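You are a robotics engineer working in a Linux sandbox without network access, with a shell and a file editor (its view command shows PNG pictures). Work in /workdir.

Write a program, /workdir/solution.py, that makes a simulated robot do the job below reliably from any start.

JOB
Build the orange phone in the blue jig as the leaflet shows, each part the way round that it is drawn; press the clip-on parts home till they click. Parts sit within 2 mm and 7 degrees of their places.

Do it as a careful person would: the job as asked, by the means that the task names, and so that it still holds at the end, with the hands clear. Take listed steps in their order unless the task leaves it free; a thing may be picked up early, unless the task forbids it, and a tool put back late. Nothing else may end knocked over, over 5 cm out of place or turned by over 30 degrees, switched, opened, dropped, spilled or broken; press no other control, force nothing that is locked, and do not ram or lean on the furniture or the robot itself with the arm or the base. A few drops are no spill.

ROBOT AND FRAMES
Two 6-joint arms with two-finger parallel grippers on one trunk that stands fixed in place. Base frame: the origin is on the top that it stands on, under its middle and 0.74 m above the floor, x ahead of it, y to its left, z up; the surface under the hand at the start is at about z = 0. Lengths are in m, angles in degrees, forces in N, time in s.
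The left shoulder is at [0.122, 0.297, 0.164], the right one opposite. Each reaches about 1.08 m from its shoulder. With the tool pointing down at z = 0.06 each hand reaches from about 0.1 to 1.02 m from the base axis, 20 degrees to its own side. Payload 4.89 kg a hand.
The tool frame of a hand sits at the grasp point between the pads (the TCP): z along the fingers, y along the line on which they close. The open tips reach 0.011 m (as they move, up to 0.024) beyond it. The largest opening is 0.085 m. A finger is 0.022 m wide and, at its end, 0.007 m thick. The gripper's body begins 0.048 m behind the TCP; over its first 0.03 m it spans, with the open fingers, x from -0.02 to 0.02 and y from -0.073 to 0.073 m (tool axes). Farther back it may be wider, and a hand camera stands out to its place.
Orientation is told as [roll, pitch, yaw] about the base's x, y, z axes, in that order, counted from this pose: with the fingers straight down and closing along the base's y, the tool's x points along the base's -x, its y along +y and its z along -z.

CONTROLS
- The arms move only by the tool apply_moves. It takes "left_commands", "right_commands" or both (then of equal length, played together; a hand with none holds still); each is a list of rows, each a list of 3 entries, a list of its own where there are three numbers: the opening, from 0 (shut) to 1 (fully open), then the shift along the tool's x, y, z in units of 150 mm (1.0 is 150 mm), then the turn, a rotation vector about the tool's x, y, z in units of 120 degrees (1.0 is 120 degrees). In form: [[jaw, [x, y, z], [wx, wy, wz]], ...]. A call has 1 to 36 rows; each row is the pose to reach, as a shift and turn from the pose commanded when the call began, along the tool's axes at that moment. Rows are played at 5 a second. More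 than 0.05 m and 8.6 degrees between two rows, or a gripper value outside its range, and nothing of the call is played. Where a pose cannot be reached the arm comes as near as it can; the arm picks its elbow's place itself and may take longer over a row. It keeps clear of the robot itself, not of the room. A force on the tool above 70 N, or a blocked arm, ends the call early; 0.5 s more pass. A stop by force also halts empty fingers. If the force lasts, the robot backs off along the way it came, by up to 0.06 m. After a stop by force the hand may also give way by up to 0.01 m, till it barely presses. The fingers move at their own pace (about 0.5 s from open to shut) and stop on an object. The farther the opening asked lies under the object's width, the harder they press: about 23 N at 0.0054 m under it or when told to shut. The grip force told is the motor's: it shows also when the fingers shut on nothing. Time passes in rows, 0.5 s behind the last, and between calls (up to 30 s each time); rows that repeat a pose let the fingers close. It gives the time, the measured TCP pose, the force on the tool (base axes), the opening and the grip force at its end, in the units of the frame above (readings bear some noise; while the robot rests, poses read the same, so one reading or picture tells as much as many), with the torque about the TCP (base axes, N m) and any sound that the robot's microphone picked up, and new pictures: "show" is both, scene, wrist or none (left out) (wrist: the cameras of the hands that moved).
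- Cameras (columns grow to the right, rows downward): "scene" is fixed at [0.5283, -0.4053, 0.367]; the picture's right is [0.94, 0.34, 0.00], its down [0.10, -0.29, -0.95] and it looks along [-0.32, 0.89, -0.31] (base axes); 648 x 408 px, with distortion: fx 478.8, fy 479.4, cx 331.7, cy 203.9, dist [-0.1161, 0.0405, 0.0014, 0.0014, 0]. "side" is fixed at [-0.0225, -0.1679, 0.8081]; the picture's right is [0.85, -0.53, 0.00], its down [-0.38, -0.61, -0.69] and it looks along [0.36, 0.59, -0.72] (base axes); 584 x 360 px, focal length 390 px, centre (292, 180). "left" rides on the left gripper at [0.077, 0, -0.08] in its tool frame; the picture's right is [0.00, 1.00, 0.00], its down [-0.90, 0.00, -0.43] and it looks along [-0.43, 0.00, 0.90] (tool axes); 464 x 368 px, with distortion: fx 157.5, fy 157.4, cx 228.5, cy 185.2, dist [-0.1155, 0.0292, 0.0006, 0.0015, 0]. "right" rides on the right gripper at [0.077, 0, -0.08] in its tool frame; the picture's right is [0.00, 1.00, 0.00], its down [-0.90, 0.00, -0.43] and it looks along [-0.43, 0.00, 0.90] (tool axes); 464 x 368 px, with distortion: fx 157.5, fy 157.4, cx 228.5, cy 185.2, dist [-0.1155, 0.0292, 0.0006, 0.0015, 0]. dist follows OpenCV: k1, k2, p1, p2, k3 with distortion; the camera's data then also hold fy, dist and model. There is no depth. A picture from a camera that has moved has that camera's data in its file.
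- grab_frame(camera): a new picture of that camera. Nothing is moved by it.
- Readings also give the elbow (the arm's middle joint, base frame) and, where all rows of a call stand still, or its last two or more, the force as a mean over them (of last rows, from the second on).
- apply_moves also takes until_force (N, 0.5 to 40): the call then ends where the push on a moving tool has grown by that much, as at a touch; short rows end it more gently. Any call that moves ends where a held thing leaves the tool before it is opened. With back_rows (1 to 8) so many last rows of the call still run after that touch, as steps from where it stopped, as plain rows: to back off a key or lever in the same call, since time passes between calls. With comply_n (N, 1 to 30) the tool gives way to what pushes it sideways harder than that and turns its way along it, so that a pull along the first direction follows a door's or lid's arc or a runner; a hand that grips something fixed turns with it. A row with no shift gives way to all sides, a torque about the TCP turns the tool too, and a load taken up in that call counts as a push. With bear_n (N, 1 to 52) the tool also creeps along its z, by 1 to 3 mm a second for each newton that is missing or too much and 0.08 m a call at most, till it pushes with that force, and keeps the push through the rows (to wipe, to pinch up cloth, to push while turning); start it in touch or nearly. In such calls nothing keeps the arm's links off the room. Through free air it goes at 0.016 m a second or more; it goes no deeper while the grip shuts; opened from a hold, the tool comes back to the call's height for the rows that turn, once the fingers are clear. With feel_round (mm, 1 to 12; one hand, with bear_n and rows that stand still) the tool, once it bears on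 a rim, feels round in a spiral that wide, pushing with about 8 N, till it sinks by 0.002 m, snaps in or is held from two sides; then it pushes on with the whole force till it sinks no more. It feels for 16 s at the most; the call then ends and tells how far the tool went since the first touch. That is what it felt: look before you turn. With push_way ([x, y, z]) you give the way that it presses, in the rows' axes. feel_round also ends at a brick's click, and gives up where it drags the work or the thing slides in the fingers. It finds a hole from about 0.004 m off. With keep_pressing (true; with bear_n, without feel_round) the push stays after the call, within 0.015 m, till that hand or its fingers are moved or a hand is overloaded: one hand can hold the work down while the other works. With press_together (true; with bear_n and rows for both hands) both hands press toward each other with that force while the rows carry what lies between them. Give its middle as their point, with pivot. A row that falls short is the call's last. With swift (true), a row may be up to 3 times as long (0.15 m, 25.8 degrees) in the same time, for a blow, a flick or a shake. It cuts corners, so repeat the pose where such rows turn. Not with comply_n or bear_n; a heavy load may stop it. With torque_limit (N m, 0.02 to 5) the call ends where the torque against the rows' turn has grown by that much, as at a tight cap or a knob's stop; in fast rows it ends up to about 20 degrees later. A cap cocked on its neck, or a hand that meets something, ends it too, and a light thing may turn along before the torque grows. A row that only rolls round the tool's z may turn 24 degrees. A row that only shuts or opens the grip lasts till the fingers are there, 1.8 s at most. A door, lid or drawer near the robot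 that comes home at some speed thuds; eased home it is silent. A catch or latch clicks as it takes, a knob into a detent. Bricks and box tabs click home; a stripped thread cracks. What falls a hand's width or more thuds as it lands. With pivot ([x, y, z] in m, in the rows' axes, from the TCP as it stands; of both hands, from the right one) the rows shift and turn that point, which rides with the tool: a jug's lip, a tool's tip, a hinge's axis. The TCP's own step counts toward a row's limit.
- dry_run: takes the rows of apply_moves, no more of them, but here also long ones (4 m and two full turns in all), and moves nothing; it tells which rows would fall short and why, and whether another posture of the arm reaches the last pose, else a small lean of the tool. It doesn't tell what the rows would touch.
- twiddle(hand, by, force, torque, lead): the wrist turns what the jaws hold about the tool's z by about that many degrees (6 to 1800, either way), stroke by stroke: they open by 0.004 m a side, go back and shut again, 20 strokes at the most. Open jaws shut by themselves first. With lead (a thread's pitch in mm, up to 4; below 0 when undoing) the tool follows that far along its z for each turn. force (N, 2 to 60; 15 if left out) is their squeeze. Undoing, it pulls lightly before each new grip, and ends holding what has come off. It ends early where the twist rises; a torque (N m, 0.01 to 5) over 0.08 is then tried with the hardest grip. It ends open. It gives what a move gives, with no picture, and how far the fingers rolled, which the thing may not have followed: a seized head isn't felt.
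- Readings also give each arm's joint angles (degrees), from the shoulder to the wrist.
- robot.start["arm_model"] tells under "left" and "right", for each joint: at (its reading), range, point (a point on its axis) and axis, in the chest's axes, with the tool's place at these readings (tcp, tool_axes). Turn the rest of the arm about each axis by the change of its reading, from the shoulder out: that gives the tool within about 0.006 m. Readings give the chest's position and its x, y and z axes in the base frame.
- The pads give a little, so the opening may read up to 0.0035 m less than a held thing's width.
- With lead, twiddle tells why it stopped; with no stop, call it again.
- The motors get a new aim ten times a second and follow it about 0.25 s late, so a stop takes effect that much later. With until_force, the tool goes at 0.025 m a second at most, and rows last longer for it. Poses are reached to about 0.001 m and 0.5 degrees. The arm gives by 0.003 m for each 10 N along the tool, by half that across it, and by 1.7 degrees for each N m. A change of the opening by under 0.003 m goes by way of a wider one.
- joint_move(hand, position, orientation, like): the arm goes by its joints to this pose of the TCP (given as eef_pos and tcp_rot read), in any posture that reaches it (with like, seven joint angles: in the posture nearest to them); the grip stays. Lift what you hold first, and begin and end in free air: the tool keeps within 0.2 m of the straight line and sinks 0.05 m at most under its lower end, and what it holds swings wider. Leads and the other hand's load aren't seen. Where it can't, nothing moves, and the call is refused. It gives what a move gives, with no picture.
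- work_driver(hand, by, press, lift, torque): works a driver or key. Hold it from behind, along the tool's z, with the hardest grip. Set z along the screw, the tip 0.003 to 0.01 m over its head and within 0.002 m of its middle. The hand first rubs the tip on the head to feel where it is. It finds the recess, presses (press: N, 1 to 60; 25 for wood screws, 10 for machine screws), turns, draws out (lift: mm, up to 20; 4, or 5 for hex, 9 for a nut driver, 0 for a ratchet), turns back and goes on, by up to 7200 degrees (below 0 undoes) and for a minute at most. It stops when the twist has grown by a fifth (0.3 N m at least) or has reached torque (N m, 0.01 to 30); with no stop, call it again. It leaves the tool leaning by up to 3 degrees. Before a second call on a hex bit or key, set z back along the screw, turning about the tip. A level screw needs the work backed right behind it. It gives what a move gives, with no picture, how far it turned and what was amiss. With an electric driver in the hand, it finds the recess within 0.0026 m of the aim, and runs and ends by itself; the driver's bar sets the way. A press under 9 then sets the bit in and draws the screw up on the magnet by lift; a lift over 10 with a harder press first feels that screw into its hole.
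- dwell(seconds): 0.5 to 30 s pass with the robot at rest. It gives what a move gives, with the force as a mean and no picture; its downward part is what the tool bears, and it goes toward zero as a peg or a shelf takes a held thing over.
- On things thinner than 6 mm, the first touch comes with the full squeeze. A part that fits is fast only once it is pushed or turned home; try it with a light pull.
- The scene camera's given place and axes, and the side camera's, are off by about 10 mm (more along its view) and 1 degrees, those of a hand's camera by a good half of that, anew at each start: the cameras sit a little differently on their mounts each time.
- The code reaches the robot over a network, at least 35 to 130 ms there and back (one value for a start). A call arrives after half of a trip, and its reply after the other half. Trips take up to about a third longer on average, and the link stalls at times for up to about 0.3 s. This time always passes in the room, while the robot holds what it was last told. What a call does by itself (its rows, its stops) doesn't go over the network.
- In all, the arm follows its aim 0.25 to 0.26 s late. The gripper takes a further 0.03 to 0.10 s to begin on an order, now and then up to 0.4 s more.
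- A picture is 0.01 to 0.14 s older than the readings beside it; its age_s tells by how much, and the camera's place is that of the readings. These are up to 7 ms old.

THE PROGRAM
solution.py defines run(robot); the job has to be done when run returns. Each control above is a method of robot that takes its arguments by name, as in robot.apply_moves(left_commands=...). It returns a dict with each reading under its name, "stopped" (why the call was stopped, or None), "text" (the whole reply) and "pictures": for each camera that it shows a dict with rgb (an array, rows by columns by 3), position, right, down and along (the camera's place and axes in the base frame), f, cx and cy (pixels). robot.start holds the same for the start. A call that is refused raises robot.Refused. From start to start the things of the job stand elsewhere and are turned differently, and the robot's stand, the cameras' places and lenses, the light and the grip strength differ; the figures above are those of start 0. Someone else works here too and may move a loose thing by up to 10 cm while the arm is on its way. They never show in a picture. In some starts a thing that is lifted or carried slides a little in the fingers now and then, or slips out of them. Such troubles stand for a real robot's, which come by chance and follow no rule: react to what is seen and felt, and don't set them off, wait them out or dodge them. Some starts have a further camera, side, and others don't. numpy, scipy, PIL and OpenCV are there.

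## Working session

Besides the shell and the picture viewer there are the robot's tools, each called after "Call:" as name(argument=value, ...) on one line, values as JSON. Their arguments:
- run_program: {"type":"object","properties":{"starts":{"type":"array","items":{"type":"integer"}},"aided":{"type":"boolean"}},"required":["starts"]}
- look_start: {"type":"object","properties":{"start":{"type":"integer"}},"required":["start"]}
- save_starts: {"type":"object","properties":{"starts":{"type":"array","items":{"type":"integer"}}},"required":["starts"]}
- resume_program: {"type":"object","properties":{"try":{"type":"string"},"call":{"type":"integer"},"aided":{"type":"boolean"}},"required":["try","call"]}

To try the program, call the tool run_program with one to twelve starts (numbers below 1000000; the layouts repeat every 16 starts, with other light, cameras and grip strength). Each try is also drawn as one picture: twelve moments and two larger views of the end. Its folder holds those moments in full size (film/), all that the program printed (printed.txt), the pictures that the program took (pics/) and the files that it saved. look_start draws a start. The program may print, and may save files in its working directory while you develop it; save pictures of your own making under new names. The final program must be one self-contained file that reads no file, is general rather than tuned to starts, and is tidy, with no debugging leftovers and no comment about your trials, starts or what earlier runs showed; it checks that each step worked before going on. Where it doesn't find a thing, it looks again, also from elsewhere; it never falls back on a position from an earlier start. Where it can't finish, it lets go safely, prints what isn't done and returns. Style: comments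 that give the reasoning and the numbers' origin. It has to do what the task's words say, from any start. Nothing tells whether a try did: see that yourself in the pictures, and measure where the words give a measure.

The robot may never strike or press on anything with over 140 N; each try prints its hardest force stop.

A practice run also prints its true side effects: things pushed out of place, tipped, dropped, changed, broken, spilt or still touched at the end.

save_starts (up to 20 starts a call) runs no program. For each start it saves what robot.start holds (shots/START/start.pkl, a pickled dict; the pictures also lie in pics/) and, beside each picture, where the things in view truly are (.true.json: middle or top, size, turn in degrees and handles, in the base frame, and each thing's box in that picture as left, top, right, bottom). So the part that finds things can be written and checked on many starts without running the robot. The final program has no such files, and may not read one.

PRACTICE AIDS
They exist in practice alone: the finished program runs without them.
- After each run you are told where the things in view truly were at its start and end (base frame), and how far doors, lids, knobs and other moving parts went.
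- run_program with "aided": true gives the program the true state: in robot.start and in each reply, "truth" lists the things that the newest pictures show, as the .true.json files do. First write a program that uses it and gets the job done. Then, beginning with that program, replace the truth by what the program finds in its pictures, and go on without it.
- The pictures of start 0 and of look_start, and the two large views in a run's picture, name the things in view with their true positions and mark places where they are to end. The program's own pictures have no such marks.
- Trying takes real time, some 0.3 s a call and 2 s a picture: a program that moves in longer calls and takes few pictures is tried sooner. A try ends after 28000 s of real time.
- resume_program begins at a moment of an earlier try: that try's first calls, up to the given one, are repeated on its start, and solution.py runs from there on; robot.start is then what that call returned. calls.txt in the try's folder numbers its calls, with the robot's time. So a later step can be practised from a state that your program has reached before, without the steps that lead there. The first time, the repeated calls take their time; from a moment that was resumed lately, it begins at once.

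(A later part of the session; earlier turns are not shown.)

```bash
cd /workdir && grep -n -E '#|"""' solution.py | sed -n 8,420p | cut -c1-175 | sed 's/  */ /g' | head -c 29000
```

```text
81:# ----------------------------------------------------------------------------------------------
82:# Pictures
83:# ----------------------------------------------------------------------------------------------
84:BENCH = np.array([85, 120, 92], np.float32) # all pictures are scaled so that the bench has this colour
85:WHITE = np.array([1, 1.06, 0.94], np.float32) # white and grey things then have this hue
89: """Colour without brightness: log of red and of blue over green."""
95: """The picture without its colour cast and exposure, judged by the green bench that shows in each."""
98: # The bench fills over a tenth of any view. Whatever the cast, it is 0.3 greener than grey things,
99: # and paler than the green parts.
102: # From about 200 on the sensor levels off, so glare loses the cast and would come out in the opposite hue.
108: """Where a camera truly sits, relative to the place that its pictures state."""
116: """One picture of a hand's camera, with that camera, the tool and its opening."""
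134: """Pixels of points in the base frame; far off the picture for points outside the lens's field."""
147: """1 where the picture shows the scene, 0 where the own gripper may hide it."""
152: if not self.mount.known: # the camera may sit 0.01 m off, which is 12 pixels at the fingers
157: """Leaves out what lies behind a convex body with these corners (tool axes)."""
162: """The picture as seen square-on to a frame's xy plane, and where it is valid.
165: """
172:# The hand camera as the task states it: its place on the tool, and its right, down and along.
177: """How far the tips reach beyond the TCP: the linkage swings them on an arc (measured by touch)."""
183: """Corners (tool axes) of convex pieces that cover the fingers, their linkage and the body."""
193:# ----------------------------------------------------------------------------------------------
194:# The room: walls and the leaflet, from where the green bench top ends
195:# ----------------------------------------------------------------------------------------------
197: """Per cell of the bench plane: in how many views it is green, and in how many it shows at all."""
211: """The row of a map at which a wall stands, square to the robot: a long straight border with little
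212: bench beyond it. Some there may be, since the bench's light tints a wall green in places."""
219: """Puts the side wall, the back wall and the leaflet into the room, each grown by doubt (m)."""
229: # The leaflet is an A3 sheet leaning back at 60 degrees on a foot 0.19 m deep. No view shows green
230: # within that footprint, and some show green right round it.
250: # Another job's leaflet stands farther right, over 0.5 m on.
255:# ----------------------------------------------------------------------------------------------
256:# Shapes, and fitting them to pictures
257:# ----------------------------------------------------------------------------------------------
258:# Typical colours of top faces in balanced pictures.
267:GLARE = (170, 180, 158) # seen from straight above, metal shines up to this white
268:BRIGHTNESS = (0.6, 1.6) # a face in shade or with a sheen has this share of its typical brightness
269:# Brightness, red against green, blue against both. Gloss and shade hardly change hue, so it counts more.
274: """Outline (mm) of a rectangle about x, y with rounded corners."""
286: """A convex block between two heights (mm); foot is its outline at the bottom, if that differs."""
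292: """A flat print, or a hole, on a face."""
297: """Blocks in a part's own axes: x along the phone to its bottom end, z up from the part's foot.
300: """
302: FINE = 3 # samples per cell and axis when drawing
303: SIDE_SHADE = 0.6 # upright faces get about this share of a top face's light
315: if metal.any() and self.reach < 0.013: # on the larger things metal is a small share
319: """The shape as it lies after this rotation, with its lowest point at z = 0."""
332: """Where the rays from the eye through these points meet the level."""
336: """The share of each cell that is not to be compared: text differs by maker, a lens by the lamp in it."""
340: """Each colour's share of each cell of a plan (as View.plan gives it), seen from the eye."""
343: for top, foot, colour in self.solids[::1 if eye @ self.face > 0 else -1]: # the farthest first
345: # Filling includes the outline's own samples, so it is drawn in by half a sample.
364: """A shape drawn at a pose and compared with a view.
369: """
375: sigma = step = np.hypot(0.45 * pixel, smooth) # the camera's own blur is about 0.45 pixels
401: # Glints, neighbours and hard shadows leave large misses; those places count less.
411: # Neighbouring cells share their errors, so about ten of them count as one measurement.
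423: """Like explained, but in the shape's usual colours: only the ground's and the brightness are free."""
436: """A pose shifted and turned about its origin by a six-vector (m, radians; base axes)."""
444:SOFTS = (1.2 * MM, 0.6 * MM, 0.0) # blurred pictures pull from farther off, sharp ones tell most
448: """The pose at which the shape agrees best with the views, and the last comparisons.
451: """
453: # A weak pull (5 mm, 10 degrees) toward the guess keeps in place what the pictures do not tell.
470: """Finds a hand camera's mount, and the place and yaw of a shape lying level, from views of it."""
475: # To a picture, moving the camera is the same as moving the shape the other way.
487:# ----------------------------------------------------------------------------------------------
488:# The jig and the parts. All sizes are in mm, measured in close pictures of the hand cameras.
489:# ----------------------------------------------------------------------------------------------
494: """The thin walls round a pocket. They lean outward, so they funnel a part in."""
508: """A thin plate on two legs."""
520:PLATE, POSTS, BOARD = 3.3, 5.0, 6.2 # heights of the frame's floor, its posts and the boards' faces
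556: """A part and its place in the phone.
563: """
569: self.thin = sides[2] < 3 # the fingertips have to reach below its foot
575: """The part as it may lie after a fall: face down, or on a side that is not too narrow to stand on."""
580: if shape.reach < 0.036 and sides[2] < 5 * sides[:2].min(): # longer things do not turn over
589:# In the leaflet's order. Within a step, each part comes while the fingers still have room beside it.
618: # The strip's ends do not face each other, so a squeeze on them would twist it out of the fingers.
640: """The shape of these parts in their places."""
645:# ----------------------------------------------------------------------------------------------
646:# Searching pictures for a shape
647:# ----------------------------------------------------------------------------------------------
648:SEARCH_LEVEL = 0.012 # about the middle between the tops of parts on the bench and on pedestals
650:GRAIN = 10 # the variance that the pictures' grain leaves in a cell
654: """For each yaw: the shape's colours from straight above, the ground's share, and a window round it."""
657: # From one yaw to the next the far corner moves by about two cells.
661: layers[..., 1:3] = blur(layers[..., 1:3], 0.7 * pixel / step) # the cameras smear hue more than brightness
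665: shade = 1 - 0.4 * blur(cover, 0.004 / step) # a soft shadow lies round each thing
671: """Squared distance of colours (first axis) from those of bench, tray or both, in light or shade."""
680: """The places in a view that look most like the shape: (score, point, yaw) each.
684: """
688: # Unless it is to stay near a point, the search goes out to 45 degrees from the vertical.
697: """For each place of the template's corner, the sum over the template."""
725:# ----------------------------------------------------------------------------------------------
726:# The arms' geometry, and paths that keep them clear of the room and of each other
727:# ----------------------------------------------------------------------------------------------
728:# Link sizes are those of robot.start["arm_model"]; the right arm mirrors the left one in y.
734:DOWN = np.diag([-1.0, 1.0, -1.0]) # the tool's axes at roll = pitch = yaw = 0
735:CAMERA_ON_TOOL, PLUG_ON_TOOL = (0.08, 0, -0.092), (-0.052, 0, -0.095) # their housings' middles
736:MARGIN = 0.008 # least gap between the arm's hull and anything else
737:SHY = 0.014 # the robot itself refuses to come nearer to its own body
741: """Balls (x, y, z, radius; tool axes) that cover a hand and what it holds."""
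742: # Toward its own body the robot reckons with the open linkage at any opening, as dry_run tells.
746: # The linkage spans 0.073 m a side when open and about 0.055 m when shut.
754: """Balls along the straight line between two points."""
759:# The mast between the arms as the fixed cameras show it: foot, plate, leaning pole and head.
767: """The tool at p pointing down with this yaw, then leaned by a rotation vector in its own axes."""
772: """Inverse kinematics of one arm, elbow up, for a list of tool frames.
776: """
794: # Bent by under 12 degrees the elbow is too near to stretched; past 159 the wrist nears the upper arm.
814:# Among an arm's balls: its base, base to upper arm, wrist and hand, the linkage as the robot reckons it.
819: """Least gap between two sets of balls, for each pose of the first."""
825: """What stands in the arms' way: convex solids, each a list of planes (outward normal, offset)."""
836: """Whether a solid stands between the eye and the point, or round the point."""
850: """The tool's lean, as tool_frame takes it."""
856: """Tool frames from start to goal, at most 0.01 m and 2 degrees apart.
860: """
881: """The upright tool for a heading of the first joint, a reach along it and a roll of the last."""
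888: """For each tool frame the arm's least gap to the room and the other arm; -1 where out of reach."""
897: """A clear path as a list of tool frames, or None. It may be as tight as its own ends are."""
906: # Away from its ends the path keeps 0.02 m, since the arm lags and cuts corners.
940:# ----------------------------------------------------------------------------------------------
941:# Moving the hands
942:# ----------------------------------------------------------------------------------------------
944:TRAVEL_HEIGHT = 0.08 # of the TCP: the tips then clear the jig and the trays
945:LEEWAY = 0.014 # they may be that much lower
946:HEADROOM = 0.009 # a part is carried only this far over the highest thing, so that it cannot fall far
947:BRISK, GENTLE = 0.2, 0.1 # m/s, with empty fingers and with a part in them
948:SCATTER = 0.0045 # the arm stops about 0.001 m from its aim, and hardly ever this far
949:GIVE = 0.0003 # the arm gives by this many m for each N along the tool
950:CLICKS = {"snap": 1, "pop": -1} # the sounds of a clip that takes, and of one that lets go
954: """One arm with its gripper and camera. Lengths are in m and in the base frame."""
959: self.jaw = min(rig.reply[side + "_gripper_width"], FULL_OPENING) # the opening asked for
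961: self.aim = self.tool # the pose commanded
962: self.load = [] # balls round what it holds
963: # The two arms' readings differ by about 1 mm, so each keeps its own measure of bench and phone.
995: """The view of a picture taken at rest. Parts are measured by the camera's stated place, so the
996: TCP reading, which is up to some mm off that, is shifted to agree with it."""
1008: """One call of apply_moves; steps are frames relative to the pose commanded at its start."""
1023: """Moves through these tool frames. The arm stops a little off what is commanded, anew at each
1024: move, so the commanded pose is kept track of and only drawn slowly toward the readings."""
1033: """Asks for a pose again and again until the arm happens to stop near enough to it.
1036: """
1048: """Creeps straight down until it pushes with this force. Rows that stand still keep it on its line."""
1054: """The last stretch down to a tool frame, slowly and ready to stop at a touch.
1057: """
1061: self.aim = goal.shifted(miss @ way * way) # after a touch the commanded pose stays on its line
1071: """Runs along a path from blend or find_path, easing in and out."""
1074: # Path frames are 0.01 m and 2 degrees apart; rows may be 0.05 m and 8.6 degrees.
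1084: # It backs off along the way it came, so that it does not go on leaning on what it met.
1094: """For each tool frame the gap to the room and to the other arm's base, which cannot make way."""
1102: """Goes to a tool frame by a clear path. The other arm makes way for it, and for the frames to come."""
1120: """Goes from one low place to another, by way of the travel height unless they are near each other."""
1133: """Tool frames from which the camera sees a point from about this way and distance: (cost, frame),
1134: cheapest first. The tool turns little, or to the yaw given."""
1144: # The point must lie between the fingertips and the picture's edge.
1155: """Tool frames in which this arm is out of the other's way, best first.
1158: """
1169: """Takes the fingers to each of these openings in turn."""
1176: """The robot, its latest reply and what is known of the room."""
1181: self.highest = 0.027 # of the things on the bench: the back cover with one end on a tray
1184: """A view of a point, by the hand that gets the best one with the least ado; None if none can."""
1199:# ----------------------------------------------------------------------------------------------
1200:# Where the fingers can go
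1201:# ----------------------------------------------------------------------------------------------
1202:PLAY, RELEASE = 0.004, 0.0015 # between each open pad and the part: in the open, and among other parts
1203:# Leaning about the closing line keeps the wrist off the bases, the mast and the walls.
1205:# With under 2 mm of a side between them, the tips ride over its top; from 3.6 mm on they hold well.
1207:SKIM = 0.6 * MM # the tips stay this far over what a part lies on
1211: """The tool that closes along this direction (degrees), with the fingertips' lowest edge at the point.
1214: """
1220: """Points (tool axes) on the ends and narrow faces of the fingers.
1223: """
1232: """Heights of the jig and of what is built in it, in the frame's axes."""
1238: # The fingers may land on the frame and the boards, but should keep off the other parts: those count 0.8 mm higher.
1248: """The heights within a square round a point."""
1257: """A way to hold a part: the fingertips' lowest edge is at a point of it, as nip_frame takes it.
1262: """
1273: """How far too low the fingers are for what is round the part at this pose (frame's axes)."""
1278: """The grips by a part's sides and by its handles."""
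1283: # The pads have to cover a small part's middle; the frame and the cover can be held off it.
1286: # In a tight spot, the outer 6 mm of a part will do.
1290: # Along the tool's x: the finger's middle, or its low corner 2.5 mm past the part's middle.
1293: weakness += 3 * (along in ends) + 3 * bool(lean and part.skew) # a leaned pad only just covers a corner
1302: """All grips, cheapest first by their cost for setting the part in after these others.
1305: """
1309: # Let go within the 2 mm of a pocket's walls, a part is guided to its seat; from higher up it tumbles.
1313: # Held by one plug, the strip may be askew by 3 degrees, which is 3 mm at the other.
1315: # The main board lies loose, and a leaned finger's corner can catch in its pockets and bring it up.
1317: # A finger that meets a neighbour only with its outer edge can wedge in beside it and lift the work
1318: # out. Upright, it comes to rest on the pocket's wall first; a leaned one's corner may slip past that.
1326: """Tool frames (phone's axes) that put the shut fingertips on a spot of the seated part, clear of
1327: its neighbours, with a cost each."""
1341:# ----------------------------------------------------------------------------------------------
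1342:# Finding the jig and the parts
1343:# ----------------------------------------------------------------------------------------------
1344:CLOSE = 0.135 # the nearest view that keeps the fingertips 0.04 m over the bench
1345:DOUBTFUL, SURE = 0.3, 0.62 # a look-alike explains up to half of a close view, the right part more
1346:TRAY_TOP, PEDESTAL_TOP = 5.8 * MM, 12.8 * MM # over the bench, by touch
1350: """A part as views show it. stance is the part itself if it lies face up, else one of its tumbled."""
1365: """Where to look for it again: its point and its yaw, as a search gives them."""
1370: """The sighting of a part that the first view shows at this point with about this yaw.
1374: """
1388: # A long part may lie with one end or side on the edge of a tray, on the jig or on another part.
1399: """Whether a view lacks the lenses or the vent holes by which this part's face differs from its back."""
1404: if "lens" in seen.stance.shape.colours: # its blue tint is 0.15 or more, that of black about 0
1406: if "vent" in seen.stance.shape.colours: # even blurred, it is 1.5 % darker than the metal 1.25 mm round it
1414: """Whether the point lies on a shape with this centre and yaw, or within the margin round it."""
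1419: """The share of a patch of ground that is seen to bear something or, if it is to be bench, to be a tray."""
1426: """How clearly the red arrow and the white lettering lie where they do on a jig with this pose.
1429: """
1438: """Knows the bench from the hand cameras' pictures."""
1446: self.upset = False # whether anything has fallen, so that parts may lie any way up
1447: self.astray = False # whether the next part lies where it fell, or where it did not go in
1448: self.record = None # a view of the whole jig from before that part was fetched
1451: """This hand has put the next part in the phone."""
1458: """Views of the whole bench, from the side wall to 1.1 m from it; beyond that lies another job."""
1469: """Where the views show something like the shape, the likeliest first: (score, point, yaw)."""
1473: # Slanted views show the sides too, which the search does not draw.
1481: """For each part still wanted, the places to look for it. A place goes first to the part most like it;
1482: large parts have a head start, since a mark on one can look like a small part."""
1497: """Finds the jig, then each hand measures the bench's height, its camera's mount and the jig's place."""
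1511: """Whether a closer view shows the jig near this point, and which way round it lies."""
1521: """The bench's height as this arm reads it, by a light touch on the jig's pad."""
1538: if abs(bench) < 3 * MM: # the robot stands on the bench, so anything else was not the pad
1543: """Turning the hand between views of the jig tells the camera's offset from the jig's."""
1553: if np.median(explained) > 0.4: # a good fit explains about 0.6
1564: """Places to look for a part, ever more widely: (point, yaw). Places known to hold another are left out."""
1577: # It may have been moved by 0.1 m. The fingers hide one side, so the hand turns and looks again.
1590: """Leads to what has fallen on the jig. Among the phone's own parts a search would go wrong, but a
1591: second picture from the place of the record shows what is new."""
1602: after -= blur((after - before) * valid, 15 + part.shape.reach / MM) # the light may have changed
1603: # The two pictures differ in sharpness and by a shift, so what the record shows within 2 mm is not new.
1606: for _ in range(2): # the place that it was taken from may have changed too
1608: if change.max() > 0.09: # shadows and glints stay under this
1616: """The point, at about the height of the face of a part that lies there."""
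1623: """The heights at which a part's foot can be at this point, each with its head start in the choice."""
1628: # Taken too high, a part is only missed; taken too low, the pads hold its pedestal and lift the tray.
1632: """The sightings of a part with this stance, if two close views show something like it near the point."""
1636: # The sheen on a large part, or things under its ends, spoil the score but not the fit.
1643: """Whether the part is seen on a pedestal."""
1647: """The sighting of the part in two close views of this point, or None."""
1648: # What slips from the fingers lands up to 0.035 m from them.
1654: # A face with faint marks looks like a back; most things land face up.
1667: """The other part, if any, that explains a sighting better: a look-alike, or a larger one with such a mark."""
1679: """Looks for the part near this point, from above and from the side."""
1684: # A second view from 30 degrees to the side gives the height, and is free of the metals' glare.
1691: """Places with nothing but bench within this radius, as a fresh view confirms; near the jig first."""
1696: # An upright tool has the most freedom from 0.33 m off both shoulders on.
1709:# ----------------------------------------------------------------------------------------------
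1710:# Choosing how to take a part
1711:# ----------------------------------------------------------------------------------------------
1712:UNDER_PEDESTAL = 0.005 # a pedestal is 7 mm high, so the tips may reach this far below a part on it
1713:FERRY = 4.0 # the cost of setting a part down on the way, to take it anew
1714:# A tumbled part is righted by leaning the hand over with it. At these leans the camera, on one side, and
1715:# the cable's plug, on the other, still pass over the trays.
1720: """The poses that look the same as this one. The first is turned least from the seat, as it was laid out."""
1726: """The share of the ground under an open finger that is taken up, for the finger that is worse off."""
1734: """For each tool frame the cost of working there; infinite where the arm cannot come, or not from above."""
1737: # Leaned over, the hand has to keep its camera and its plug over the trays, and higher over the phone.
1741: # Within the last 0.014 m the robot's own model of its body may be stricter than this one.
1747: """A hand takes a part that lies so with this grip, and brings it to its seat or, as a ferry, aside.
1750: """
1762: """How the part is turned, in its own axes, when the hand leans over to this lean."""
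1766: """The ferry that turns a tumbled part farthest toward face up and lets it fall least."""
1773: # It tips over from 30 degrees on if it stands on a side, from 75 if it lies face down. With less
1774: # it is only brought to where the hand has more room.
1781: """Finds the next part and the best way to take it; what was tried before is tried last."""
1788: self.facing = np.zeros(3) # where the part's face pointed when it was last let go
1791: """Plans with the best grips of each kind for which the fingers have room where the part lies."""
1797: # Under a thin part there may be room down to the bench; on the jig the relief tells.
1801: # Pressing on a part that stands on its pedestal would tip it off.
1806: # What lies against a wall or another part is often tilted, and stands higher than it seems.
1817: """Plans for a part that leans too steeply for its usual grips: an upright hand takes it by its low end."""
1818: foot = max(hand.bench, pose(stance.shape.points)[:, 2].min()) + 1.5 * MM # good to about that much
1825: """The cost of the way there, of things seen under the fingers and of repeating an earlier try."""
1828: # The fingers of a handle grip may stand on the part itself.
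1838: """All the ways in which this hand can take the part as it is seen."""
1845: # What is not clearly seen to lie face up after a fall gets a better look on the bare bench first.
1863: """What it would cost to bring the part straight to its seat from this pose."""
1868: """The cheapest of these plans for which the other arm can get out of the way."""
1877: """The plan for the part near this point, or None if it is not there.
1880: """
1901: # On a side it looks the same either way round, but it cannot have turned about by itself.
1917:# ----------------------------------------------------------------------------------------------
1918:# Building the phone
1919:# ----------------------------------------------------------------------------------------------
1920:SQUEEZE = 0.005 # the opening asked for lies this far under the part's width, which gives about 20 N
1921:DRAG = 0.03 # the tips slide on a part that they drag, so it follows for about a third of this
1922:ATTEMPTS = 14 # righting a part that fell face down takes about four
1926: """A held part keeps the pads within about 1 mm of its width."""
1936: """Brings the next part from wherever it is to its place in the phone."""
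1940: self.held = None # the part's pose in the tool's axes while it is carried
1941: self.doubted = None # a pose that the last look before the grip did not confirm
1942: self.touched = False # whether this attempt has come near enough to shift the part
1943: self.judged = False # whether it has been checked in its seat since it was last taken
1944: self.misses, self.dragged = 0, [] # grips in a row that did not get it; the ways it was dragged
1945: self.heard = 0 # how many clicks came before this attempt
1949: """Whether a clip has snapped in during this attempt, and none has popped out since."""
1953: """A last look from just above the part, since someone may have moved it meanwhile."""
1955: # From here steel can look just like the tray, so a place that was measured twice is believed.
1963: """Lets the open fingers down beside the part; returns how much higher than expected it lies."""
1966: # A handle is 1.8 to 3 mm high, so the tips are pressed on the ground round it.
1973: # What has fallen may lie on a tray although it seemed to lie on the bench.
1980: hand.jaw = min(hand.jaw, grip.width + 2 * plan.play) # the fingers open only where they have room
1986: # Closing centres the part between the pads and turns it square to them.
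1989: # Shut in one go, the tips may ride over a low edge. The gripper makes no step under 3 mm.
1992: # What has fallen may lie askew, and any hold will do to bring it onto the bare bench. On the jig,
1993: # though, something narrower may be another part.
2002: # No part weighs 1 N; a tray or the phone that came along would pull with 2 N or more.
2016: """Draws a part that the fingers do not get round into the open, with the shut tips on its top."""
2023: # Only the fingers' rear end stands on the part, so that they keep off what lies behind it.
2040: """Makes sure that the part is still between the pads and has not slid along them."""
2047: # This one slanted view, half hidden by the fingers, is good to about 2 mm. A ferry can do with more.
2053: """Lets the held part down onto what is under the goal pose, from this height on by feel, and lets go."""
2062: hand.bear(2, int(1.5 * hover / MM) + 5) # at 2 N it creeps 0.7 mm a row
2076: """A pose in which the part can be set down and taken again, turned to suit the next grip."""
2079: # The tips would meet the bench first, so it goes back where it was. Turned by 20 degrees, it
2080: # still overhangs its pedestal where the pads take it.
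2099: """Sees whether the part lies in its place; returns where the phone shows."""
2109: # One view tells a small part's turn to some degrees only, and dark parts hardly show against the
2110: # phone. The touch that follows tells more surely; this look keeps it from crushing a stray part.
2119: """Pushes a plug of the link strip that lies too far out back over its socket; returns whether one did.
2122: """
2126: # The fingers' narrow faces push the plug's side, 15.1 mm from the strip's middle line. They pass
2127: # beside the battery and just over the loudspeaker.
2138: """Brings the shut fingertips to 5 mm over the best of these press tools, and returns that one."""
2153: """Feels the part's height with the shut fingertips, and presses it till it is home."""
2158: # The clips take 5 to 16 N. What is still high at 10 N stands on something, and is not forced.
2166: # The walls of the pockets are 2 mm high, and the arm reads heights to about 0.5 mm.
2175: """After a clip has popped out, presses the parts that still lie open till so many clips are in."""
2186: """After a trouble: what is still held is set down where it can be taken again, and the hand comes up."""
2192: hand.hold(2) # empty fingers need this long to shut
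2199: for _ in range(4): # what is still held goes down onto whatever lies under it
2209: """One go at the part. Returns whether it is home."""
2218: if plan.stance is not part or np.linalg.norm(off) > 1.5 * MM or self.judged: # else it fell into its seat
2230: # The frame has 0.5 mm of play in the jig, and one view measures it to about 0.3 mm.
2237: """Brings the part home, trying again from wherever it then is. Returns the hand that did it, or None."""
2251: if self.part.clips and self.clicked: # it is fast, and must not be pulled at
2257: """Lets go of anything still held, and takes both hands up and away from the work."""
2278: # Later par
```

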